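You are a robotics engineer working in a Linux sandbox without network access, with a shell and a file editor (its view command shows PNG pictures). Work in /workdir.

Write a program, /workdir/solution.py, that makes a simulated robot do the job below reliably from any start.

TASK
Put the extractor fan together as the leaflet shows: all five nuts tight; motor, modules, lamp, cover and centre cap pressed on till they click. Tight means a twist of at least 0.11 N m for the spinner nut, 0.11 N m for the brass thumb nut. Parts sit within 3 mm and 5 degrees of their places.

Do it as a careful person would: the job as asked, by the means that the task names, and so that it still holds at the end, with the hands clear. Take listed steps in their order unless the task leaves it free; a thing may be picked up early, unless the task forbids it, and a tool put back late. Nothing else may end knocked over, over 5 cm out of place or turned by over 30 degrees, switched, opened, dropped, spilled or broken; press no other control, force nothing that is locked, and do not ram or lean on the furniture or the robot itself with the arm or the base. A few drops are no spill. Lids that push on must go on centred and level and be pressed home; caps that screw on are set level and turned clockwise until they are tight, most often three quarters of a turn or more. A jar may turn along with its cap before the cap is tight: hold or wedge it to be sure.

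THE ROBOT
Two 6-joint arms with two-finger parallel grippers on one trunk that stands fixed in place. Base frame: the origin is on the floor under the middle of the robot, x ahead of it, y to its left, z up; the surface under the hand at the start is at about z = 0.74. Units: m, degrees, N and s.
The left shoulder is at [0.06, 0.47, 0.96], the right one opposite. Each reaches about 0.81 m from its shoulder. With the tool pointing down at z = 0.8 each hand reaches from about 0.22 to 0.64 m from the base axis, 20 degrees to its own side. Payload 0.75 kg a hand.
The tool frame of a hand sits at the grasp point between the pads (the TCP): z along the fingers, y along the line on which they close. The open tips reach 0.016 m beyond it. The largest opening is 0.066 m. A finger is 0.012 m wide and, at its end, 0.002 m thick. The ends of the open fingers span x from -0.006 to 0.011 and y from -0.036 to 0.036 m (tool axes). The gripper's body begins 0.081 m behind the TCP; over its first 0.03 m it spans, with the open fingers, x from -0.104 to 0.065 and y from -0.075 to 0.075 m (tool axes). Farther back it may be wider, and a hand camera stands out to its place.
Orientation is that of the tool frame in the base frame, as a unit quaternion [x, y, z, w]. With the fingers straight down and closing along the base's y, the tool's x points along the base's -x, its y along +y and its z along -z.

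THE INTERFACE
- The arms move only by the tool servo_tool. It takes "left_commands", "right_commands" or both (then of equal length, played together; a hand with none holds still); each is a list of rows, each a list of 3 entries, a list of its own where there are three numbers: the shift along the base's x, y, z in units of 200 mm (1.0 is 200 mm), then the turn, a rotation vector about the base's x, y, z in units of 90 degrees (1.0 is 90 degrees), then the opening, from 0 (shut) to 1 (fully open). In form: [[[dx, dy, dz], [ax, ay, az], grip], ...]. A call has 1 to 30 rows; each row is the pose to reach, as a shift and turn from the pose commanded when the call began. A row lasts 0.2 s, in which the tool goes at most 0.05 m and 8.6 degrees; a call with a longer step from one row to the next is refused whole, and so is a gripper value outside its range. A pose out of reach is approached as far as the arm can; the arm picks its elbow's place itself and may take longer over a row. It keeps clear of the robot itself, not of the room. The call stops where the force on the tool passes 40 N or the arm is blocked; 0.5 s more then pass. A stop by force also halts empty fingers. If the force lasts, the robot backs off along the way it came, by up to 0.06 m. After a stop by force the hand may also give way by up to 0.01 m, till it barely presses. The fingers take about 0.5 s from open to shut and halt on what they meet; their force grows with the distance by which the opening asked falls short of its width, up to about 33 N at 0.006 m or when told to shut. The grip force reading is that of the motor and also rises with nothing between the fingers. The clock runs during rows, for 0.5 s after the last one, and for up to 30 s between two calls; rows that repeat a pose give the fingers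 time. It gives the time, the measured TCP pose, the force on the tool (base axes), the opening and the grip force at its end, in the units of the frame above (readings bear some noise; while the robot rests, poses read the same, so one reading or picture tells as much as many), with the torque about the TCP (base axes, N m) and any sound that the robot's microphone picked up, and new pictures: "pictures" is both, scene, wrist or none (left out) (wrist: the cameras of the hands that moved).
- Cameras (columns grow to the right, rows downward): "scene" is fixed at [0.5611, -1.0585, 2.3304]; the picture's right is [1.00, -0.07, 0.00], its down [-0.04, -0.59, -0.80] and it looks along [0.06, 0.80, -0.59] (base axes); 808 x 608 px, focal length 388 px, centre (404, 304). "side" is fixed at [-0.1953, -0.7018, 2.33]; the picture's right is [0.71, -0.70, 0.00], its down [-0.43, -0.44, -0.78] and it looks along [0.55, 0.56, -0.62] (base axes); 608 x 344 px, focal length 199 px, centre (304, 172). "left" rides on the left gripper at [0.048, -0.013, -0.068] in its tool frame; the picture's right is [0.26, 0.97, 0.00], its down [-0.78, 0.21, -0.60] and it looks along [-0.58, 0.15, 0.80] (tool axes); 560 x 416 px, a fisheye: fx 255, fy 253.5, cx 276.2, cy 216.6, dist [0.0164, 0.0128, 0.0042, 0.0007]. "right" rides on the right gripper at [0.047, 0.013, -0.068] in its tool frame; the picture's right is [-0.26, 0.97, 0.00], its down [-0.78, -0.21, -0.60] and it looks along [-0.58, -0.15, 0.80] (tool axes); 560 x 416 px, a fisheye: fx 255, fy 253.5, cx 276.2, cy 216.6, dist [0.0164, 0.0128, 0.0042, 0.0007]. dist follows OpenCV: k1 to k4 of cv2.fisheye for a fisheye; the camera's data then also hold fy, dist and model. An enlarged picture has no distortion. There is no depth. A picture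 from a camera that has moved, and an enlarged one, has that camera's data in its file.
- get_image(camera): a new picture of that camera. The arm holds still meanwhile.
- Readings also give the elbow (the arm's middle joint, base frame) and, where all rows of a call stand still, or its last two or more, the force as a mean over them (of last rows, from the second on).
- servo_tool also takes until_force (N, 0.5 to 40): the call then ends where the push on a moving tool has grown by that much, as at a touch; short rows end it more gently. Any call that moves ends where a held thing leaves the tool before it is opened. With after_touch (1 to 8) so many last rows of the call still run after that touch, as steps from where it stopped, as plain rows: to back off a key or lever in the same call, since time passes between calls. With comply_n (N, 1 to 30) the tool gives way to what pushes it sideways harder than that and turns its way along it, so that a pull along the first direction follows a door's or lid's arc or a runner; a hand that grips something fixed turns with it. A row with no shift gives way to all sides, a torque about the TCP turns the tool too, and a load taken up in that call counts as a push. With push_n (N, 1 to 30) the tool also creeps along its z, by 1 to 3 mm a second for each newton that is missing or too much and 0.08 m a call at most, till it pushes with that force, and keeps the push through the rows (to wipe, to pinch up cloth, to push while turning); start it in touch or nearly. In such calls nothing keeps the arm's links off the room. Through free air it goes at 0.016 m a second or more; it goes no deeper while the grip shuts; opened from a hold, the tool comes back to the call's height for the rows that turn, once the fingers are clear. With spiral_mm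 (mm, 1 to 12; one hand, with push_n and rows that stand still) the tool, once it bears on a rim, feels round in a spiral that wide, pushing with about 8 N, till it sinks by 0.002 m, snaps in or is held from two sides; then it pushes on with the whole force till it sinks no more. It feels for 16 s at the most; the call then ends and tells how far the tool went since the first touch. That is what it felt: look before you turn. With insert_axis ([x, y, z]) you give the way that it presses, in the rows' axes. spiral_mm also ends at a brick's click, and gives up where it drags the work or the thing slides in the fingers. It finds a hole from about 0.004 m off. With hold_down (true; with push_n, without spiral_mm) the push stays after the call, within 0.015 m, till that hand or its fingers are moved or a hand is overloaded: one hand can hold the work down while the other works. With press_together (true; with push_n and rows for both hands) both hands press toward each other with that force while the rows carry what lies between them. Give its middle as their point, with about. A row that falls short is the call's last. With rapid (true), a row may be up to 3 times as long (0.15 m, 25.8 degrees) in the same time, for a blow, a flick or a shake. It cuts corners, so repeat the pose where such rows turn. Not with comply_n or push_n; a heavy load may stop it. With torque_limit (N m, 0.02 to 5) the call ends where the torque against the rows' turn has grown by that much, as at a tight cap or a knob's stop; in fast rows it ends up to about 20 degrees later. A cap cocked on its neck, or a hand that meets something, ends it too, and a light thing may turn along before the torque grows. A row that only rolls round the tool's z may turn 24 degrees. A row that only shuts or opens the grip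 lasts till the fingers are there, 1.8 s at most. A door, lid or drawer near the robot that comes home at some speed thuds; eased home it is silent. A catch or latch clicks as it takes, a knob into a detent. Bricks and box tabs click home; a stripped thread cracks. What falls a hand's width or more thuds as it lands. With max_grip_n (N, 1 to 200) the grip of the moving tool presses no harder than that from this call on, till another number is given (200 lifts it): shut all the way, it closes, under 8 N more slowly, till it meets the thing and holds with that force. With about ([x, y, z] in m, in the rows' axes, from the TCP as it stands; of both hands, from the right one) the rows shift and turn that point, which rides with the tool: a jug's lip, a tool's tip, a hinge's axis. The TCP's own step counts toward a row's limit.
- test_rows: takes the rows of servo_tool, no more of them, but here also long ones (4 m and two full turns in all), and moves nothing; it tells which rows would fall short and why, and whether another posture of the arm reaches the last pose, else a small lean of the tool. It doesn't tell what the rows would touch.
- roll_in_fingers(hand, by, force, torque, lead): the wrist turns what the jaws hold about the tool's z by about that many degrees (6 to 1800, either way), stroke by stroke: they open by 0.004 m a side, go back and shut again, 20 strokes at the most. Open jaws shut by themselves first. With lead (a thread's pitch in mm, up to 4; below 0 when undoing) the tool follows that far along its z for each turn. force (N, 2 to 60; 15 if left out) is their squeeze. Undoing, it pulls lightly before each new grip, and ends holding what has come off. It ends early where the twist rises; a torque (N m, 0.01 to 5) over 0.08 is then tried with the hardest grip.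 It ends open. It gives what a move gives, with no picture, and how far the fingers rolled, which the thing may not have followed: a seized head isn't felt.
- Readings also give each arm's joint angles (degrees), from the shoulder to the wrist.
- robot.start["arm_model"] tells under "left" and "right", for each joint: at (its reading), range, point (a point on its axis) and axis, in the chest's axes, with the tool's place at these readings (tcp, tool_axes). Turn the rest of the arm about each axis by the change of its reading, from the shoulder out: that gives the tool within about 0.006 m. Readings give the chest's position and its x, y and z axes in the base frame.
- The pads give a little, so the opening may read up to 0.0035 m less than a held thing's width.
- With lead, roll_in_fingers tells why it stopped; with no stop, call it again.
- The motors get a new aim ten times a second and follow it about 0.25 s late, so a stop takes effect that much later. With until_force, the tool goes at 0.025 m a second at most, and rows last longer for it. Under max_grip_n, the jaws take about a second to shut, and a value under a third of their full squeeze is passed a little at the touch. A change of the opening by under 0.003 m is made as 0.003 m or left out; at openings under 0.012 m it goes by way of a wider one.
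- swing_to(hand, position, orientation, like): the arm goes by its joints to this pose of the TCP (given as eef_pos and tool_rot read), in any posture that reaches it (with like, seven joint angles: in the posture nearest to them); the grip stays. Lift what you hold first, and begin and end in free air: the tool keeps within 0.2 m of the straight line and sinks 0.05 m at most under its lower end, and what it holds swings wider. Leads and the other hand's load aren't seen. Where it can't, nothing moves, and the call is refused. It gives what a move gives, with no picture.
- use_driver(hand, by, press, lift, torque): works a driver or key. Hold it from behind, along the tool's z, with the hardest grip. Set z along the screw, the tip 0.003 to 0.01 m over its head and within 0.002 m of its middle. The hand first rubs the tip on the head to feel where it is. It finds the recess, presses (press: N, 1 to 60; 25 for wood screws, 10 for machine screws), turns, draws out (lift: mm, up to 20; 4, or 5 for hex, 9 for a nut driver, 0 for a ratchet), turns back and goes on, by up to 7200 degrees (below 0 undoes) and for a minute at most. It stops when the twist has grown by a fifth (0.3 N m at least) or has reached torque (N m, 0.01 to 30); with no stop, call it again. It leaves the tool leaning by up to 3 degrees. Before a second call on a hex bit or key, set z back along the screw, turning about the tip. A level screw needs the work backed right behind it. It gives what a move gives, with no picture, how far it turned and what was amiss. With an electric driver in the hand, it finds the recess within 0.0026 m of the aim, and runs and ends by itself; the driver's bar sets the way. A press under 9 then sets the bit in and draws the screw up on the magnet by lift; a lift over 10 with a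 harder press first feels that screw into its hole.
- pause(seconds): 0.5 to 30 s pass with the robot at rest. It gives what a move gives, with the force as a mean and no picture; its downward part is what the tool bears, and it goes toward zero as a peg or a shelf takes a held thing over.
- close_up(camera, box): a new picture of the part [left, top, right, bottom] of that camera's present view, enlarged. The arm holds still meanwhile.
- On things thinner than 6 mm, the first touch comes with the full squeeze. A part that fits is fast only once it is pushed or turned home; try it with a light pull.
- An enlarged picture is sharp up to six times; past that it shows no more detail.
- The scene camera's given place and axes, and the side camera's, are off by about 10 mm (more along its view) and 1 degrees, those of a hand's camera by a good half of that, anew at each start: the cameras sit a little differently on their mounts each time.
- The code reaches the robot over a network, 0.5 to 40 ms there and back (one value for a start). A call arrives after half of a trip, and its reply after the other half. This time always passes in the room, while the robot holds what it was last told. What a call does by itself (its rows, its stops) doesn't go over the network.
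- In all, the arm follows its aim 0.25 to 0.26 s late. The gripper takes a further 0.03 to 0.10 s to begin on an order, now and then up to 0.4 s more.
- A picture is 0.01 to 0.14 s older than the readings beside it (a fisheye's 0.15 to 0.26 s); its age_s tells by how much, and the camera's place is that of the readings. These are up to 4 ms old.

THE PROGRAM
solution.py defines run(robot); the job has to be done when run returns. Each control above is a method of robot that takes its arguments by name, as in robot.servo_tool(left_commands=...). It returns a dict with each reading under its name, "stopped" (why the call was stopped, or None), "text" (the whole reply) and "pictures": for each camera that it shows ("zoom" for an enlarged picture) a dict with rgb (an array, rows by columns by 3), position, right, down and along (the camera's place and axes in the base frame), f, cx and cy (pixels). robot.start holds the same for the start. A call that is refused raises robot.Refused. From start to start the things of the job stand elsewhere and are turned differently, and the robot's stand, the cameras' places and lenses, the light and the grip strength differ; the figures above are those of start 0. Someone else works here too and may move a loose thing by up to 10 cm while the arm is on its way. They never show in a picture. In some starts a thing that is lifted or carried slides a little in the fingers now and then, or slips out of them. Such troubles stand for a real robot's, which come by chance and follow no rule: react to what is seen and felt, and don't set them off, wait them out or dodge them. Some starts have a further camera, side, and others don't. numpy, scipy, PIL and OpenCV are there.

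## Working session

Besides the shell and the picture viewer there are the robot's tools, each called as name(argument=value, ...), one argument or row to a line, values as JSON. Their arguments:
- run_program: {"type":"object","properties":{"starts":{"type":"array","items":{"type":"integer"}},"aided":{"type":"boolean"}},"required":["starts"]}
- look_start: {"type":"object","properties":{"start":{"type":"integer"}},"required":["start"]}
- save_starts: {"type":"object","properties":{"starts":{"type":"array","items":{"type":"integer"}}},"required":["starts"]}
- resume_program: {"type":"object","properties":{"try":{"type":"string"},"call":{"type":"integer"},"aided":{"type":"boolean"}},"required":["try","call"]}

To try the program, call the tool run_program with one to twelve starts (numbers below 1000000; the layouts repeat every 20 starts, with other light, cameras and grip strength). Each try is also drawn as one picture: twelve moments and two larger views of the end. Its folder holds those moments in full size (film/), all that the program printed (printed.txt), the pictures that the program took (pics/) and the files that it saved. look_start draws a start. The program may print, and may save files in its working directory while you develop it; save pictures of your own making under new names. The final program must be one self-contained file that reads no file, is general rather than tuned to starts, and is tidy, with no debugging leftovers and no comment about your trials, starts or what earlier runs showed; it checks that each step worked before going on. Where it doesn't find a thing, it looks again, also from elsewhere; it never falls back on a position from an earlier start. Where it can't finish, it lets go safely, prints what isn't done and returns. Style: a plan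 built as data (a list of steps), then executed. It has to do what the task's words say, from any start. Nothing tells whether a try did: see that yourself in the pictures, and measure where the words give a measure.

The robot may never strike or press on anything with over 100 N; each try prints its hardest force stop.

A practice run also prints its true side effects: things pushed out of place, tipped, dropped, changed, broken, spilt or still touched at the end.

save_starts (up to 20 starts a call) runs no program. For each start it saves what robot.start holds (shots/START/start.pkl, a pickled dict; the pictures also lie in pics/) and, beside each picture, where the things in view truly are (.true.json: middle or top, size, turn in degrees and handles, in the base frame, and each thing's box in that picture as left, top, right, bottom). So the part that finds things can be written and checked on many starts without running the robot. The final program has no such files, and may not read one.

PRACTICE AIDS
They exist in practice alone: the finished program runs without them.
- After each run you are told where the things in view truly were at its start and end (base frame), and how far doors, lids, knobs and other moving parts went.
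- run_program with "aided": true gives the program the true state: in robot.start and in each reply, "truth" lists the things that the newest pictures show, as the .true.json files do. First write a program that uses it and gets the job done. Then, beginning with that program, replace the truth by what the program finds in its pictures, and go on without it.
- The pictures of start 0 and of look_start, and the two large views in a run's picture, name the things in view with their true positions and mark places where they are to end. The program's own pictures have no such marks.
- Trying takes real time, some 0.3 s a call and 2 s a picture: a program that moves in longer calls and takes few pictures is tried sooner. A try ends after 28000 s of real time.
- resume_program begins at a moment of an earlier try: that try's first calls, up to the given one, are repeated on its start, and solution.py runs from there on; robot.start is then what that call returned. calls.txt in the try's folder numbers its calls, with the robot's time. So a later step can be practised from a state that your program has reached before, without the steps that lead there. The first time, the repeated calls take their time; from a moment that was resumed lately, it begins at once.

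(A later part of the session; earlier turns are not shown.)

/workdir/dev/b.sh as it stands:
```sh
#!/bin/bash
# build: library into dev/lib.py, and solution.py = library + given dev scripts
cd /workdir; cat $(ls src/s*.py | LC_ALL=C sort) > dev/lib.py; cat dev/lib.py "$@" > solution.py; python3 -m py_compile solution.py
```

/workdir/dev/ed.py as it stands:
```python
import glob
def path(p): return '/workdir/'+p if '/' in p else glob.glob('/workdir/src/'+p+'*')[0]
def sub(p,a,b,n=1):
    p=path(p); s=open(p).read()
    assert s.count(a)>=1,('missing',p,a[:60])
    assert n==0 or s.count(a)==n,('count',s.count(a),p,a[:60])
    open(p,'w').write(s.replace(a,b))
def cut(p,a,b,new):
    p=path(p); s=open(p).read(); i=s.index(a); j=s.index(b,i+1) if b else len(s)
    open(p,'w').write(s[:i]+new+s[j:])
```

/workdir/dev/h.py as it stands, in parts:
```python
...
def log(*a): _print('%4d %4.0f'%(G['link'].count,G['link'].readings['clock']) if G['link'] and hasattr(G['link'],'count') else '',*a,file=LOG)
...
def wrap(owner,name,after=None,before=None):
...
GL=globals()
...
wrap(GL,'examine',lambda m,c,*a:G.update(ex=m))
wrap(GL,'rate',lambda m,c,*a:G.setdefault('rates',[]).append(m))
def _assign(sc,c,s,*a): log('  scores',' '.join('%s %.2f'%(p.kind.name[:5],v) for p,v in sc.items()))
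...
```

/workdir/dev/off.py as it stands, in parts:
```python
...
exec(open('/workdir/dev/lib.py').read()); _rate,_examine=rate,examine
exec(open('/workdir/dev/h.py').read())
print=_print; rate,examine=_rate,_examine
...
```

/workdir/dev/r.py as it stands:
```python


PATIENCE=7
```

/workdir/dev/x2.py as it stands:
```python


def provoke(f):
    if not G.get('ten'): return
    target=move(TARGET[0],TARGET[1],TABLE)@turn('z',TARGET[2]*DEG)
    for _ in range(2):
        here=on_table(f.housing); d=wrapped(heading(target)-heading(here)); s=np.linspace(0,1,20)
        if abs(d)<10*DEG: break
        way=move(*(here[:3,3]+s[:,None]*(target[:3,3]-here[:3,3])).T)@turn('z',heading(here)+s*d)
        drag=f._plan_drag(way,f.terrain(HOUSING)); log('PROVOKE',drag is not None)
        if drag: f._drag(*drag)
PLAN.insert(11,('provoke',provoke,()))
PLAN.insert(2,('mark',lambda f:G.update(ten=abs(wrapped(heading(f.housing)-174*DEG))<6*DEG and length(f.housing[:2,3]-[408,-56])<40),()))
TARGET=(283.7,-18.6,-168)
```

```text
truly, at the end (base frame, m): fan housing middle [0.384, 0.182, 0.779], turned -10.0 degrees; impeller middle [0.356, 0.187, 0.789], turned 2.0 degrees; fan grille middle [0.575, 0.505, 0.76], turned 179.0 degrees; fan motor middle [0.355, 0.187, 0.778], turned 169.0 degrees; spinner nut middle [0.276, 0.319, 0.753], turned -1.0 degrees; timer module middle [0.346, -0.305, 0.762], turned -137.0 degrees; humidity sensor middle [0.286, -0.291, 0.764], turned -178.0 degrees; pilot lamp middle [0.566, -0.101, 0.761], turned 33.0 degrees; terminal cover middle [0.509, -0.307, 0.764], turned 69.0 degrees; brass thumb nut middle [0.352, 0.442, 0.755], turned -75.0 degrees; brass thumb nut middle [0.389, 0.361, 0.755], turned 131.0 degrees; brass thumb nut middle [0.329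, -0.172, 0.755], turned -175.0 degrees; brass thumb nut middle [0.59, -0.179, 0.746], turned -167.0 degrees; brass centre cap middle [0.474, -0.17, 0.756], turned 35.0 degrees; fan parts board middle [0.413, 0.464, 0.744], turned -90.0 degrees; fan fittings board middle [0.419, -0.159, 0.744], turned -87.0 degrees
Traceback (most recent call last):
  File "solution.py", line 2515, in run
    else: carry_out(Fitter(robot,[f for _,f in FITTINGS]),PLAN[:GL.get('LAST')])
          ~~~~~~~~~^^^^^^^^^^^^^^^^^^^^^^^^^^^^^^^^^^^^^^^^^^^^^^^^^^^^^^^^^^^^^
  File "solution.py", line 2401, in carry_out
    while left_over and do_step(fitter, left_over[0]):
                        ~~~~~~~^^^^^^^^^^^^^^^^^^^^^^
  File "solution.py", line 2390, in do_step
    action(fitter, *arguments)
    ~~~~~~^^^^^^^^^^^^^^^^^^^^
  File "solution.py", line 2509, in go
    G['step']=i; log('== %d %s (real %.0f s, cpu %.0f)'%(i,name,time.time()-G['t0'],time.process_time())); getattr(f,action.__name__)(*a)
                                                                                                           ~~~~~~~~~~~~~~~~~~~~~~~~~~^^^^
  File "solution.py", line 2282, in fit_part
    self._make_fast(fitting, part, arm)
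    ~~~~~~~~~~~~~~~^^^^^^^^^^^^^^^^^^^^
  File "solution.py", line 2315, in _make_fast
    arm, pose = self._see_seated(fitting, part, arm)
                ~~~~~~~~~~~~~~~~^^^^^^^^^^^^^^^^^^^^
  File "solution.py", line 2257, in _see_seated
    pose = self.measure_seated(arm, part, fitting.entry) if arm else None
           ~~~~~~~~~~~~~~~~~~~^^^^^^^^^^^^^^^^^^^^^^^^^^
  File "solution.py", line 2437, in g
    r=f(*a,**k)
  File "solution.py", line 1582, in measure_seated
    match = best_of(rate(view, kind, fit([view], kind.shape, pose, 2.0, (pose, SEATED)), whole=False)
  File "solution.py", line 659, in best_of
    return max(matches, key=lambda match: match.score)
  File "solution.py", line 1582, in <genexpr>
    match = best_of(rate(view, kind, fit([view], kind.shape, pose, 2.0, (pose, SEATED)), whole=False)
                    ~~~~^^^^^^^^^^^^^^^^^^^^^^^^^^^^^^^^^^^^^^^^^^^^^^^^^^^^^^^^^^^^^^^^^^^^^^^^^^^^^
  File "solution.py", line 2438, in g
    if after: after(r,c,*a,**k)
              ~~~~~^^^^^^^^^^^^
TypeError: <lambda>() got an unexpected keyword argument 'whole'

start 109: the program crashed; ended at 270 s after 168 calls; force stops 0; side effects: none; picture: runs/058_start109/film.png
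truly, at the start (base frame, m): fan housing middle [0.505, 0.037, 0.779], turned -95.0 degrees; impeller middle [0.427, 0.428, 0.761], turned 6.0 degrees; fan grille middle [0.618, 0.362, 0.761], turned -32.0 degrees; fan motor middle [0.429, 0.208, 0.776], turned -109.0 degrees; spinner nut middle [0.542, 0.205, 0.749], turned -95.0 degrees; timer module middle [0.318, -0.391, 0.764], turned 139.0 degrees; humidity sensor middle [0.519, -0.315, 0.764], turned -170.0 degrees; pilot lamp middle [0.375, -0.343, 0.761], turned -171.0 degrees; terminal cover middle [0.586, -0.286, 0.767], turned 1.0 degrees; brass thumb nut middle [0.492, 0.233, 0.755], turned -9.0 degrees; brass thumb nut middle [0.426, 0.336, 0.755], turned 89.0 degrees; brass thumb nut middle [0.361, -0.215, 0.755], turned -9.0 degrees; brass thumb nut middle [0.361, -0.41, 0.75], turned -8.0 degrees; brass centre cap middle [0.431, -0.144, 0.756], turned 4.0 degrees; fan fittings board middle [0.458, -0.274, 0.744], turned -95.0 degrees; fan parts board middle [0.471, 0.362, 0.744], turned -92.0 degrees
truly, at the end (base frame, m): fan housing middle [0.362, -0.006, 0.779], turned -84.0 degrees; impeller middle [0.36, 0.022, 0.789], turned -39.0 degrees; fan grille middle [0.618, 0.362, 0.761], turned -32.0 degrees; fan motor middle [0.359, 0.023, 0.778], turned -115.0 degrees; spinner nut middle [0.542, 0.205, 0.749], turned -95.0 degrees; timer module middle [0.318, -0.391, 0.764], turned 139.0 degrees; humidity sensor middle [0.519, -0.315, 0.764], turned -170.0 degrees; pilot lamp middle [0.375, -0.343, 0.761], turned -171.0 degrees; terminal cover middle [0.586, -0.286, 0.767], turned 1.0 degrees; brass thumb nut middle [0.492, 0.233, 0.755], turned -9.0 degrees; brass thumb nut middle [0.426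, 0.336, 0.755], turned 89.0 degrees; brass thumb nut middle [0.361, -0.215, 0.755], turned -9.0 degrees; brass thumb nut middle [0.361, -0.41, 0.75], turned -8.0 degrees; brass centre cap middle [0.431, -0.144, 0.756], turned 4.0 degrees; fan fittings board middle [0.458, -0.274, 0.744], turned -95.0 degrees; fan parts board middle [0.471, 0.362, 0.744], turned -92.0 degrees
Traceback (most recent call last):
  File "solution.py", line 2515, in run
    else: carry_out(Fitter(robot,[f for _,f in FITTINGS]),PLAN[:GL.get('LAST')])
          ~~~~~~~~~^^^^^^^^^^^^^^^^^^^^^^^^^^^^^^^^^^^^^^^^^^^^^^^^^^^^^^^^^^^^^
  File "solution.py", line 2401, in carry_out
    while left_over and do_step(fitter, left_over[0]):
                        ~~~~~~~^^^^^^^^^^^^^^^^^^^^^^
  File "solution.py", line 2390, in do_step
    action(fitter, *arguments)
    ~~~~~~^^^^^^^^^^^^^^^^^^^^
  File "solution.py", line 2509, in go
    G['step']=i; log('== %d %s (real %.0f s, cpu %.0f)'%(i,name,time.time()-G['t0'],time.process_time())); getattr(f,action.__name__)(*a)
                                                                                                           ~~~~~~~~~~~~~~~~~~~~~~~~~~^^^^
  File "solution.py", line 2282, in fit_part
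    self._make_fast(fitting, part, arm)
    ~~~~~~~~~~~~~~~^^^^^^^^^^^^^^^^^^^^
  File "solution.py", line 2315, in _make_fast
    arm, pose = self._see_seated(fitting, part, arm)
                ~~~~~~~~~~~~~~~~^^^^^^^^^^^^^^^^^^^^
  File "solution.py", line 2257, in _see_seated
    pose = self.measure_seated(arm, part, fitting.entry) if arm else None
           ~~~~~~~~~~~~~~~~~~~^^^^^^^^^^^^^^^^^^^^^^^^^^
  File "solution.py", line 2437, in g
    r=f(*a,**k)
  File "solution.py", line 1582, in measure_seated
    match = best_of(rate(view, kind, fit([view], kind.shape, pose, 2.0, (pose, SEATED)), whole=False)
  File "solution.py", line 659, in best_of
    return max(matches, key=lambda match: match.score)
  File "solution.py", line 1582, in <genexpr>
    match = best_of(rate(view, kind, fit([view], kind.shape, pose, 2.0, (pose, SEATED)), whole=False)
                    ~~~~^^^^^^^^^^^^^^^^^^^^^^^^^^^^^^^^^^^^^^^^^^^^^^^^^^^^^^^^^^^^^^^^^^^^^^^^^^^^^
  File "solution.py", line 2438, in g
    if after: after(r,c,*a,**k)
              ~~~~~^^^^^^^^^^^^
TypeError: <lambda>() got an unexpected keyword argument 'whole'

start 111: the program crashed; ended at 223 s after 143 calls; force stops 0; side effects: none; picture: runs/058_start111/film.png
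truly, at the start (base frame, m): fan housing middle [0.491, -0.025, 0.779], turned 91.0 degrees; impeller middle [0.342, 0.305, 0.761], turned -10.0 degrees; fan grille middle [0.535, 0.415, 0.761], turned 29.0 degrees; fan motor middle [0.317, 0.161, 0.776], turned -76.0 degrees; spinner nut middle [0.469, 0.18, 0.758], turned 112.0 degrees; timer module middle [0.507, -0.46, 0.764], turned 176.0 degrees; humidity sensor middle [0.614, -0.355, 0.751], turned 154.0 degrees; terminal cover middle [0.312, -0.449, 0.765], turned 160.0 degrees; brass thumb nut middle [0.38, 0.22, 0.755], turned 118.0 degrees; brass thumb nut middle [0.381, 0.463, 0.75], turned 169.0 degrees; brass thumb nut middle [0.444, -0.234, 0.755], turned 30.0 degrees; brass thumb nut middle [0.341, -0.273, 0.755], turned -25.0 degrees; brass centre cap middle [0.383, -0.335, 0.756], turned -23.0 degrees; fan fittings board middle [0.431, -0.32, 0.744], turned -100.0 degrees; fan parts board middle [0.402, 0.313, 0.744], turned -90.0 degrees; fan leaflet middle [0.753, -0.016, 0.873], turned -93.0 degrees
truly, at the end (base frame, m): fan housing middle [0.335, -0.019, 0.779], turned -86.0 degrees; impeller middle [0.333, 0.01, 0.789], turned -35.0 degrees; fan grille middle [0.535, 0.415, 0.761], turned 29.0 degrees; fan motor middle [0.332, 0.011, 0.778], turned -72.0 degrees; spinner nut middle [0.469, 0.18, 0.758], turned 112.0 degrees; timer module middle [0.507, -0.46, 0.764], turned 176.0 degrees; humidity sensor middle [0.614, -0.355, 0.751], turned 154.0 degrees; pilot lamp middle [0.552, -0.422, 0.761], turned 37.0 degrees; terminal cover middle [0.312, -0.449, 0.765], turned 160.0 degrees; brass thumb nut middle [0.38, 0.22, 0.755], turned 118.0 degrees; brass thumb nut middle [0.381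, 0.463, 0.75], turned 169.0 degrees; brass thumb nut middle [0.444, -0.234, 0.755], turned 30.0 degrees; brass thumb nut middle [0.341, -0.273, 0.755], turned -25.0 degrees; brass centre cap middle [0.383, -0.335, 0.756], turned -23.0 degrees; fan fittings board middle [0.431, -0.32, 0.744], turned -100.0 degrees; fan parts board middle [0.402, 0.313, 0.744], turned -90.0 degrees
Traceback (most recent call last):
  File "solution.py", line 2515, in run
    else: carry_out(Fitter(robot,[f for _,f in FITTINGS]),PLAN[:GL.get('LAST')])
          ~~~~~~~~~^^^^^^^^^^^^^^^^^^^^^^^^^^^^^^^^^^^^^^^^^^^^^^^^^^^^^^^^^^^^^
  File "solution.py", line 2401, in carry_out
    while left_over and do_step(fitter, left_over[0]):
                        ~~~~~~~^^^^^^^^^^^^^^^^^^^^^^
  File "solution.py", line 2390, in do_step
    action(fitter, *arguments)
    ~~~~~~^^^^^^^^^^^^^^^^^^^^
  File "solution.py", line 2509, in go
    G['step']=i; log('== %d %s (real %.0f s, cpu %.0f)'%(i,name,time.time()-G['t0'],time.process_time())); getattr(f,action.__name__)(*a)
                                                                                                           ~~~~~~~~~~~~~~~~~~~~~~~~~~^^^^
  File "solution.py", line 2282, in fit_part
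    self._make_fast(fitting, part, arm)
    ~~~~~~~~~~~~~~~^^^^^^^^^^^^^^^^^^^^
  File "solution.py", line 2315, in _make_fast
    arm, pose = self._see_seated(fitting, part, arm)
                ~~~~~~~~~~~~~~~~^^^^^^^^^^^^^^^^^^^^
  File "solution.py", line 2257, in _see_seated
    pose = self.measure_seated(arm, part, fitting.entry) if arm else None
           ~~~~~~~~~~~~~~~~~~~^^^^^^^^^^^^^^^^^^^^^^^^^^
  File "solution.py", line 2437, in g
    r=f(*a,**k)
  File "solution.py", line 1582, in measure_seated
    match = best_of(rate(view, kind, fit([view], kind.shape, pose, 2.0, (pose, SEATED)), whole=False)
  File "solution.py", line 659, in best_of
    return max(matches, key=lambda match: match.score)
  File "solution.py", line 1582, in <genexpr>
    match = best_of(rate(view, kind, fit([view], kind.shape, pose, 2.0, (pose, SEATED)), whole=False)
                    ~~~~^^^^^^^^^^^^^^^^^^^^^^^^^^^^^^^^^^^^^^^^^^^^^^^^^^^^^^^^^^^^^^^^^^^^^^^^^^^^^
  File "solution.py", line 2438, in g
    if after: after(r,c,*a,**k)
              ~~~~~^^^^^^^^^^^^
TypeError: <lambda>() got an unexpected keyword argument 'whole'

start 113: the program crashed; ended at 232 s after 144 calls; force stops 0; side effects: none; picture: runs/058_start113/film.png
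truly, at the start (base frame, m): fan housing middle [0.442, -0.018, 0.779], turned -104.0 degrees; impeller middle [0.337, 0.275, 0.761], turned -96.0 degrees; fan grille middle [0.548, 0.353, 0.761], turned 103.0 degrees; fan motor middle [0.322, 0.176, 0.78], turned -171.0 degrees; spinner nut middle [0.408, 0.359, 0.758], turned -70.0 degrees; timer module middle [0.304, -0.348, 0.764], turned 28.0 degrees; humidity sensor middle [0.551, -0.202, 0.764], turned 101.0 degrees; pilot lamp middle [0.482, -0.294, 0.761], turned -129.0 degrees; terminal cover middle [0.564, -0.343, 0.767], turned -125.0 degrees; brass thumb nut middle [0.546, 0.237, 0.755], turned 92.0 degrees; brass thumb nut middle [0.467, 0.176, 0.755], turned -84.0 degrees; brass thumb nut middle [0.315, -0.43, 0.755], turned -100.0 degrees; brass thumb nut middle [0.386, -0.289, 0.755], turned 46.0 degrees; brass centre cap middle [0.535, -0.436, 0.756], turned -19.0 degrees; fan parts board middle [0.438, 0.279, 0.744], turned -89.0 degrees; fan fittings board middle [0.419, -0.333, 0.744], turned -87.0 degrees
truly, at the end (base frame, m): fan housing middle [0.345, -0.019, 0.779], turned -98.0 degrees; impeller middle [0.349, 0.01, 0.789], turned -122.0 degrees; fan grille middle [0.548, 0.353, 0.761], turned 103.0 degrees; fan motor middle [0.349, 0.01, 0.778], turned -178.0 degrees; spinner nut middle [0.408, 0.359, 0.758], turned -70.0 degrees; timer module middle [0.304, -0.348, 0.764], turned 28.0 degrees; humidity sensor middle [0.551, -0.202, 0.764], turned 101.0 degrees; pilot lamp middle [0.482, -0.294, 0.761], turned -129.0 degrees; terminal cover middle [0.564, -0.343, 0.767], turned -125.0 degrees; brass thumb nut middle [0.546, 0.237, 0.755], turned 92.0 degrees; brass thumb nut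 middle [0.467, 0.176, 0.755], turned -84.0 degrees; brass thumb nut middle [0.315, -0.43, 0.755], turned -100.0 degrees; brass thumb nut middle [0.386, -0.289, 0.755], turned 46.0 degrees; brass centre cap middle [0.535, -0.436, 0.756], turned -19.0 degrees; fan parts board middle [0.438, 0.279, 0.744], turned -89.0 degrees; fan fittings board middle [0.419, -0.333, 0.744], turned -87.0 degrees
Traceback (most recent call last):
  File "solution.py", line 2515, in run
    else: carry_out(Fitter(robot,[f for _,f in FITTINGS]),PLAN[:GL.get('LAST')])
          ~~~~~~~~~^^^^^^^^^^^^^^^^^^^^^^^^^^^^^^^^^^^^^^^^^^^^^^^^^^^^^^^^^^^^^
  File "solution.py", line 2401, in carry_out
    while left_over and do_step(fitter, left_over[0]):
                        ~~~~~~~^^^^^^^^^^^^^^^^^^^^^^
  File "solution.py", line 2390, in do_step
    action(fitter, *arguments)
    ~~~~~~^^^^^^^^^^^^^^^^^^^^
  File "solution.py", line 2509, in go
    G['step']=i; log('== %d %s (real %.0f s, cpu %.0f)'%(i,name,time.time()-G['t0'],time.process_time())); getattr(f,action.__name__)(*a)
                                                                                                           ~~~~~~~~~~~~~~~~~~~~~~~~~~^^^^
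  File "solution.py", line 2282, in fit_part
    self._make_fast(fitting, part, arm)
    ~~~~~~~~~~~~~~~^^^^^^^^^^^^^^^^^^^^
  File "solution.py", line 2315, in _make_fast
    arm, pose = self._see_seated(fitting, part, arm)
                ~~~~~~~~~~~~~~~~^^^^^^^^^^^^^^^^^^^^
  File "solution.py", line 2257, in _see_seated
    pose = self.measure_seated(arm, part, fitting.entry) if arm else None
           ~~~~~~~~~~~~~~~~~~~^^^^^^^^^^^^^^^^^^^^^^^^^^
  File "solution.py", line 2437, in g
    r=f(*a,**k)
  File "solution.py", line 1582, in measure_seated
    match = best_of(rate(view, kind, fit([view], kind.shape, pose, 2.0, (pose, SEATED)), whole=False)
  File "solution.py", line 659, in best_of
    return max(matches, key=lambda match: match.score)
  File "solution.py", line 1582, in <genexpr>
    match = best_of(rate(view, kind, fit([view], kind.shape, pose, 2.0, (pose, SEATED)), whole=False)
                    ~~~~^^^^^^^^^^^^^^^^^^^^^^^^^^^^^^^^^^^^^^^^^^^^^^^^^^^^^^^^^^^^^^^^^^^^^^^^^^^^^
  File "solution.py", line 2438, in g
    if after: after(r,c,*a,**k)
              ~~~~~^^^^^^^^^^^^
TypeError: <lambda>() got an unexpected keyword argument 'whole'

start 116: the program crashed; ended at 271 s after 164 calls; force stops 0; side effects: none; picture: runs/058_start116/film.png
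truly, at the start (base frame, m): fan housing middle [0.399, 0.012, 0.779], turned -5.0 degrees; impeller middle [0.325, 0.331, 0.761], turned 70.0 degrees; fan grille middle [0.53, 0.501, 0.761], turned 25.0 degrees; fan motor middle [0.467, 0.314, 0.78], turned 165.0 degrees; spinner nut middle [0.533, 0.272, 0.758], turned -61.0 degrees; timer module middle [0.49, -0.292, 0.764], turned 169.0 degrees; humidity sensor middle [0.479, -0.121, 0.751], turned -125.0 degrees; pilot lamp middle [0.535, -0.227, 0.761], turned -126.0 degrees; terminal cover middle [0.321, -0.412, 0.767], turned -129.0 degrees; brass thumb nut middle [0.442, 0.207, 0.746], turned 32.0 degrees; brass thumb nut middle [0.411, 0.434, 0.755], turned -27.0 degrees; brass thumb nut middle [0.415, -0.346, 0.755], turned -53.0 degrees; brass thumb nut middle [0.529, -0.34, 0.755], turned 29.0 degrees; brass centre cap middle [0.353, -0.31, 0.756], turned -89.0 degrees; fan fittings board middle [0.389, -0.282, 0.744], turned -89.0 degrees; fan parts board middle [0.383, 0.397, 0.744], turned -88.0 degrees
truly, at the end (base frame, m): fan housing middle [0.326, -0.004, 0.779], turned -78.0 degrees; impeller middle [0.321, 0.026, 0.789], turned 40.0 degrees; fan grille middle [0.53, 0.501, 0.761], turned 25.0 degrees; fan motor middle [0.32, 0.025, 0.778], turned 147.0 degrees; spinner nut middle [0.533, 0.272, 0.758], turned -61.0 degrees; timer module middle [0.49, -0.292, 0.764], turned 169.0 degrees; humidity sensor middle [0.479, -0.121, 0.751], turned -125.0 degrees; pilot lamp middle [0.535, -0.227, 0.761], turned -126.0 degrees; terminal cover middle [0.321, -0.412, 0.767], turned -129.0 degrees; brass thumb nut middle [0.442, 0.207, 0.746], turned 32.0 degrees; brass thumb nut middle [0.411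, 0.434, 0.755], turned -27.0 degrees; brass thumb nut middle [0.415, -0.346, 0.755], turned -53.0 degrees; brass thumb nut middle [0.529, -0.34, 0.755], turned 29.0 degrees; brass centre cap middle [0.353, -0.31, 0.756], turned -89.0 degrees; fan fittings board middle [0.389, -0.282, 0.744], turned -89.0 degrees; fan leaflet middle [0.689, 0.111, 0.873], turned -91.0 degrees
impeller: the left hand missed its hold; trying again
Traceback (most recent call last):
  File "solution.py", line 2515, in run
    else: carry_out(Fitter(robot,[f for _,f in FITTINGS]),PLAN[:GL.get('LAST')])
          ~~~~~~~~~^^^^^^^^^^^^^^^^^^^^^^^^^^^^^^^^^^^^^^^^^^^^^^^^^^^^^^^^^^^^^
  File "solution.py", line 2401, in carry_out
    while left_over and do_step(fitter, left_over[0]):
                        ~~~~~~~^^^^^^^^^^^^^^^^^^^^^^
  File "solution.py", line 2390, in do_step
    action(fitter, *arguments)
    ~~~~~~^^^^^^^^^^^^^^^^^^^^
  File "solution.py", line 2509, in go
    G['step']=i; log('== %d %s (real %.0f s, cpu %.0f)'%(i,name,time.time()-G['t0'],time.process_time())); getattr(f,action.__name__)(*a)
                                                                                                           ~~~~~~~~~~~~~~~~~~~~~~~~~~^^^^
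  File "solution.py", line 2282, in fit_part
    self._make_fast(fitting, part, arm)
    ~~~~~~~~~~~~~~~^^^^^^^^^^^^^^^^^^^^
  File "solution.py", line 2315, in _make_fast
    arm, pose = self._see_seated(fitting, part, arm)
                ~~~~~~~~~~~~~~~~^^^^^^^^^^^^^^^^^^^^
  File "solution.py", line 2257, in _see_seated
    pose = self.measure_seated(arm, part, fitting.entry) if arm else None
           ~~~~~~~~~~~~~~~~~~~^^^^^^^^^^^^^^^^^^^^^^^^^^
  File "solution.py", line 2437, in g
    r=f(*a,**k)
  File "solution.py", line 1582, in measure_seated
    match = best_of(rate(view, kind, fit([view], kind.shape, pose, 2.0, (pose, SEATED)), whole=False)
  File "solution.py", line 659, in best_of
    return max(matches, key=lambda match: match.score)
  File "solution.py", line 1582, in <genexpr>
    match = best_of(rate(view, kind, fit([view], kind.shape, pose, 2.0, (pose, SEATED)), whole=False)
                    ~~~~^^^^^^^^^^^^^^^^^^^^^^^^^^^^^^^^^^^^^^^^^^^^^^^^^^^^^^^^^^^^^^^^^^^^^^^^^^^^^
  File "solution.py", line 2438, in g
    if after: after(r,c,*a,**k)
              ~~~~~^^^^^^^^^^^^
TypeError: <lambda>() got an unexpected keyword argument 'whole'

start 119: the program crashed; ended at 271 s after 169 calls; force stops 0; side effects: none; picture: runs/058_start119/film.png
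truly, at the start (base frame, m): fan housing middle [0.418, 0.013, 0.779], turned -166.0 degrees; impeller middle [0.345, 0.45, 0.761], turned 112.0 degrees; fan grille middle [0.532, 0.427, 0.761], turned -10.0 degrees; fan motor middle [0.553, 0.157, 0.775], turned 91.0 degrees; spinner nut middle [0.327, 0.27, 0.758], turned -17.0 degrees; timer module middle [0.441, -0.235, 0.764], turned -161.0 degrees; humidity sensor middle [0.475, -0.353, 0.764], turned 145.0 degrees; pilot lamp middle [0.303, -0.458, 0.761], turned -105.0 degrees; terminal cover middle [0.539, -0.44, 0.767], turned 176.0 degrees; brass thumb nut middle [0.302, 0.359, 0.755], turned -77.0 degrees; brass thumb nut middle [0.534, 0.246, 0.755], turned 81.0 degrees; brass thumb nut middle [0.3, -0.343, 0.755], turned 158.0 degrees; brass thumb nut middle [0.566, -0.248, 0.755], turned -16.0 degrees; brass centre cap middle [0.355, -0.334, 0.756], turned 88.0 degrees; fan parts board middle [0.424, 0.33, 0.744], turned -97.0 degrees; fan fittings board middle [0.427, -0.357, 0.744], turned -96.0 degrees
truly, at the end (base frame, m): fan housing middle [0.346, -0.013, 0.779], turned -81.0 degrees; impeller middle [0.342, 0.017, 0.789], turned 66.0 degrees; fan grille middle [0.532, 0.427, 0.761], turned -10.0 degrees; fan motor middle [0.341, 0.016, 0.778], turned -22.0 degrees; spinner nut middle [0.327, 0.27, 0.758], turned -17.0 degrees; timer module middle [0.441, -0.235, 0.764], turned -161.0 degrees; humidity sensor middle [0.475, -0.353, 0.764], turned 145.0 degrees; pilot lamp middle [0.303, -0.458, 0.761], turned -105.0 degrees; terminal cover middle [0.539, -0.44, 0.767], turned 176.0 degrees; brass thumb nut middle [0.302, 0.359, 0.755], turned -77.0 degrees; brass thumb nut middle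 [0.534, 0.246, 0.755], turned 81.0 degrees; brass thumb nut middle [0.3, -0.343, 0.755], turned 158.0 degrees; brass thumb nut middle [0.566, -0.248, 0.755], turned -16.0 degrees; brass centre cap middle [0.355, -0.334, 0.756], turned 88.0 degrees; fan fittings board middle [0.427, -0.357, 0.744], turned -96.0 degrees; fan parts board middle [0.424, 0.33, 0.744], turned -97.0 degrees
Traceback (most recent call last):
  File "solution.py", line 2515, in run
    else: carry_out(Fitter(robot,[f for _,f in FITTINGS]),PLAN[:GL.get('LAST')])
          ~~~~~~~~~^^^^^^^^^^^^^^^^^^^^^^^^^^^^^^^^^^^^^^^^^^^^^^^^^^^^^^^^^^^^^
  File "solution.py", line 2401, in carry_out
    while left_over and do_step(fitter, left_over[0]):
                        ~~~~~~~^^^^^^^^^^^^^^^^^^^^^^
  File "solution.py", line 2390, in do_step
    action(fitter, *arguments)
    ~~~~~~^^^^^^^^^^^^^^^^^^^^
  File "solution.py", line 2509, in go
    G['step']=i; log('== %d %s (real %.0f s, cpu %.0f)'%(i,name,time.time()-G['t0'],time.process_time())); getattr(f,action.__name__)(*a)
                                                                                                           ~~~~~~~~~~~~~~~~~~~~~~~~~~^^^^
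  File "solution.py", line 2282, in fit_part
    self._make_fast(fitting, part, arm)
    ~~~~~~~~~~~~~~~^^^^^^^^^^^^^^^^^^^^
  File "solution.py", line 2315, in _make_fast
    arm, pose = self._see_seated(fitting, part, arm)
                ~~~~~~~~~~~~~~~~^^^^^^^^^^^^^^^^^^^^
  File "solution.py", line 2257, in _see_seated
    pose = self.measure_seated(arm, part, fitting.entry) if arm else None
           ~~~~~~~~~~~~~~~~~~~^^^^^^^^^^^^^^^^^^^^^^^^^^
  File "solution.py", line 2437, in g
    r=f(*a,**k)
  File "solution.py", line 1582, in measure_seated
    match = best_of(rate(view, kind, fit([view], kind.shape, pose, 2.0, (pose, SEATED)), whole=False)
  File "solution.py", line 659, in best_of
    return max(matches, key=lambda match: match.score)
  File "solution.py", line 1582, in <genexpr>
    match = best_of(rate(view, kind, fit([view], kind.shape, pose, 2.0, (pose, SEATED)), whole=False)
                    ~~~~^^^^^^^^^^^^^^^^^^^^^^^^^^^^^^^^^^^^^^^^^^^^^^^^^^^^^^^^^^^^^^^^^^^^^^^^^^^^^
  File "solution.py", line 2438, in g
    if after: after(r,c,*a,**k)
              ~~~~~^^^^^^^^^^^^
TypeError: <lambda>() got an unexpected keyword argument 'whole'

start 128: the program crashed; ended at 239 s after 147 calls; force stops 0; side effects: none; picture: runs/058_start128/film.png
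truly, at the start (base frame, m): fan housing middle [0.464, 0.066, 0.779], turned 26.0 degrees; impeller middle [0.324, 0.452, 0.761], turned 88.0 degrees; fan grille middle [0.483, 0.551, 0.761], turned -151.0 degrees; fan motor middle [0.327, 0.362, 0.78], turned 173.0 degrees; spinner nut middle [0.585, 0.312, 0.753], turned -10.0 degrees; timer module middle [0.382, -0.219, 0.764], turned 28.0 degrees; humidity sensor middle [0.36, -0.278, 0.764], turned 117.0 degrees; pilot lamp middle [0.269, -0.169, 0.761], turned 98.0 degrees; terminal cover middle [0.396, -0.368, 0.765], turned 118.0 degrees; brass thumb nut middle [0.441, 0.361, 0.755], turned -50.0 degrees; brass thumb nut middle [0.545, 0.305, 0.755], turned -159.0 degrees; brass thumb nut middle [0.517, -0.278, 0.755], turned 7.0 degrees; brass thumb nut middle [0.553, -0.122, 0.755], turned -140.0 degrees; brass centre cap middle [0.591, -0.229, 0.747], turned -58.0 degrees; fan fittings board middle [0.411, -0.216, 0.744], turned -89.0 degrees; fan parts board middle [0.42, 0.409, 0.744], turned -88.0 degrees
truly, at the end (base frame, m): fan housing middle [0.366, 0.101, 0.779], turned -117.0 degrees; impeller middle [0.38, 0.129, 0.789], turned 61.0 degrees; fan grille middle [0.483, 0.551, 0.761], turned -151.0 degrees; fan motor middle [0.379, 0.128, 0.778], turned 148.0 degrees; spinner nut middle [0.585, 0.312, 0.753], turned -10.0 degrees; timer module middle [0.382, -0.219, 0.764], turned 28.0 degrees; humidity sensor middle [0.36, -0.278, 0.764], turned 117.0 degrees; pilot lamp middle [0.269, -0.169, 0.761], turned 98.0 degrees; terminal cover middle [0.396, -0.368, 0.765], turned 118.0 degrees; brass thumb nut middle [0.441, 0.361, 0.755], turned -50.0 degrees; brass thumb nut middle [0.545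, 0.305, 0.755], turned -159.0 degrees; brass thumb nut middle [0.517, -0.278, 0.755], turned 7.0 degrees; brass thumb nut middle [0.553, -0.122, 0.755], turned -140.0 degrees; brass centre cap middle [0.591, -0.229, 0.747], turned -58.0 degrees; fan parts board middle [0.42, 0.409, 0.744], turned -88.0 degrees; fan leaflet middle [0.726, 0.167, 0.873], turned -91.0 degrees
Traceback (most recent call last):
  File "solution.py", line 2515, in run
    else: carry_out(Fitter(robot,[f for _,f in FITTINGS]),PLAN[:GL.get('LAST')])
          ~~~~~~~~~^^^^^^^^^^^^^^^^^^^^^^^^^^^^^^^^^^^^^^^^^^^^^^^^^^^^^^^^^^^^^
  File "solution.py", line 2401, in carry_out
    while left_over and do_step(fitter, left_over[0]):
                        ~~~~~~~^^^^^^^^^^^^^^^^^^^^^^
  File "solution.py", line 2390, in do_step
    action(fitter, *arguments)
    ~~~~~~^^^^^^^^^^^^^^^^^^^^
  File "solution.py", line 2509, in go
    G['step']=i; log('== %d %s (real %.0f s, cpu %.0f)'%(i,name,time.time()-G['t0'],time.process_time())); getattr(f,action.__name__)(*a)
                                                                                                           ~~~~~~~~~~~~~~~~~~~~~~~~~~^^^^
  File "solution.py", line 2282, in fit_part
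    self._make_fast(fitting, part, arm)
    ~~~~~~~~~~~~~~~^^^^^^^^^^^^^^^^^^^^
  File "solution.py", line 2315, in _make_fast
    arm, pose = self._see_seated(fitting, part, arm)
                ~~~~~~~~~~~~~~~~^^^^^^^^^^^^^^^^^^^^
  File "solution.py", line 2257, in _see_seated
    pose = self.measure_seated(arm, part, fitting.entry) if arm else None
           ~~~~~~~~~~~~~~~~~~~^^^^^^^^^^^^^^^^^^^^^^^^^^
  File "solution.py", line 2437, in g
    r=f(*a,**k)
  File "solution.py", line 1582, in measure_seated
    match = best_of(rate(view, kind, fit([view], kind.shape, pose, 2.0, (pose, SEATED)), whole=False)
  File "solution.py", line 659, in best_of
    return max(matches, key=lambda match: match.score)
  File "solution.py", line 1582, in <genexpr>
    match = best_of(rate(view, kind, fit([view], kind.shape, pose, 2.0, (pose, SEATED)), whole=False)
                    ~~~~^^^^^^^^^^^^^^^^^^^^^^^^^^^^^^^^^^^^^^^^^^^^^^^^^^^^^^^^^^^^^^^^^^^^^^^^^^^^^
  File "solution.py", line 2438, in g
    if after: after(r,c,*a,**k)
              ~~~~~^^^^^^^^^^^^
TypeError: <lambda>() got an unexpected keyword argument 'whole'
```

```bash
cd /workdir; cat > /tmp/e.py <<'E'
from ed import *
sub('dev/h.py',"wrap(GL,'rate',lambda m,c,*a:","wrap(GL,'rate',lambda m,c,*a,**k:")
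sub('dev/h.py',"        if after: after(r,c,*a,**k)\n","""        try: after and after(r,c,*a,**k)
        except Abort: raise
        except Exception as e: log('HOOK',name,repr(e))
""")
E
cd dev; PYTHONPATH=. python3 /tmp/e.py; cd ..; dev/b.sh dev/r.py dev/h.py dev/x2.py; awk '/put the impeller on \(/,/Traceback/' runs/058_start116/log.txt | cut -c1-170; grep -h dragged runs/058_start102/log.txt | cut -c1-200; grep -c "mark" runs/058_start150/log.txt
```

```text
 125  217 == 9 put the impeller on (real 327 s, cpu 33)
 125  217   hold left pitch 0 lean 0 w 34.0  0.1s
 127  222   loose impeller 0.61 (other way 0.00) [333.4 325.5 747.5] L1 h-4 moved [10.6  2.8 -0.3]
 127  222   hold left pitch 0 lean 0 w 34.0  0.1s
 131  227    settle True [-0.2  0.  -1.2] F 4.0 n 3
 134  231 ## impeller: the left hand missed its hold; trying again
 136  233   hold left pitch 0 lean 0 w 34.0  0.1s
 138  237   DOUBT impeller [333.5 325.5 747.5] L0 h-4
 138  237   loose impeller 0.02 (other way 0.00) [340.1 310.9 752.3] L5 h7 moved [  5.7 -14.1   4.8]
 140  240   scores impel 0.70 thumb 0.71
 140  240   part impeller [413.1 336.2 748.1] L0 h7
 140  240   part thumb nut [411.3 426.3 747.9] L0 h-0
 140  240   hold left pitch 0 lean 0 w 34.0  0.1s
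 142  243   loose impeller 0.66 (other way 0.00) [413.1 336.1 747.7] L0 h7 moved [ 0.  -0.1 -0.3]
 142  243   hold left pitch 0 lean 0 w 34.0  0.1s
 146  248    settle True [-0.2  0.3 -0.8] F 5.5 n 3
 147  249   grab miss [-0.4  1.2 -0.6] w 31.4
 149  253   housing 0.57 [ 0.2 -1.1  0. ] [-0.  0.  0.]
 149  253   held 0.59 [ 2.1 -0.  30.7] L0.8 slid [-0.4  0.  -0.4] [ 0.3  0.8 -0.2] w 31.4
 156  260    settle False [ 0.6 -1.3  1.2] F 1.3 n 6
 159  263    descend [-1.1  0.6 -9.4] F 10.5/9.5 n 3
 160  267    > servo_tool  stopped in row 3 (left hand): it sank and bears again, or is held from two sides; the commanded pose is now the measured one
 160  267    spiral ['the left tool went since the first touch: [-0.0001, 0.0005, -0.03]', 'stopped in row 3 (left hand): it sank and bears again, or is held from two sid
 161  268   inserted [ 0.6 -0.3 -0.3] L0 h0
 164  271   housing 0.57 [-0.2  0.2  0.1] [-0.  -0.   0.1]
 164  271 Traceback (most recent call last):
  91  180   dragged left [383.5 133.2 740. ] L0 h-8 -> [338.5  -1.8 740. ] L0 h-178 got [341.5   2.6 740.1] L0 h-169 hold [21.6 -0.  63. ] pitch 0
 103  196   dragged left [341.5   2.6 740. ] L0 h-169 -> [341.5   2.6 740. ] L0 h-179 got [340.9   5.8 740. ] L0 h-171 hold [21.6 -0.  63. ] pitch 0
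 114  210   dragged left [340.9   5.8 740. ] L0 h-171 -> [340.9  -9.2 740. ] L0 h179 got [344.7  -3.5 740. ] L0 h-172 hold [21.6 -0.  63. ] pitch 0
1
```

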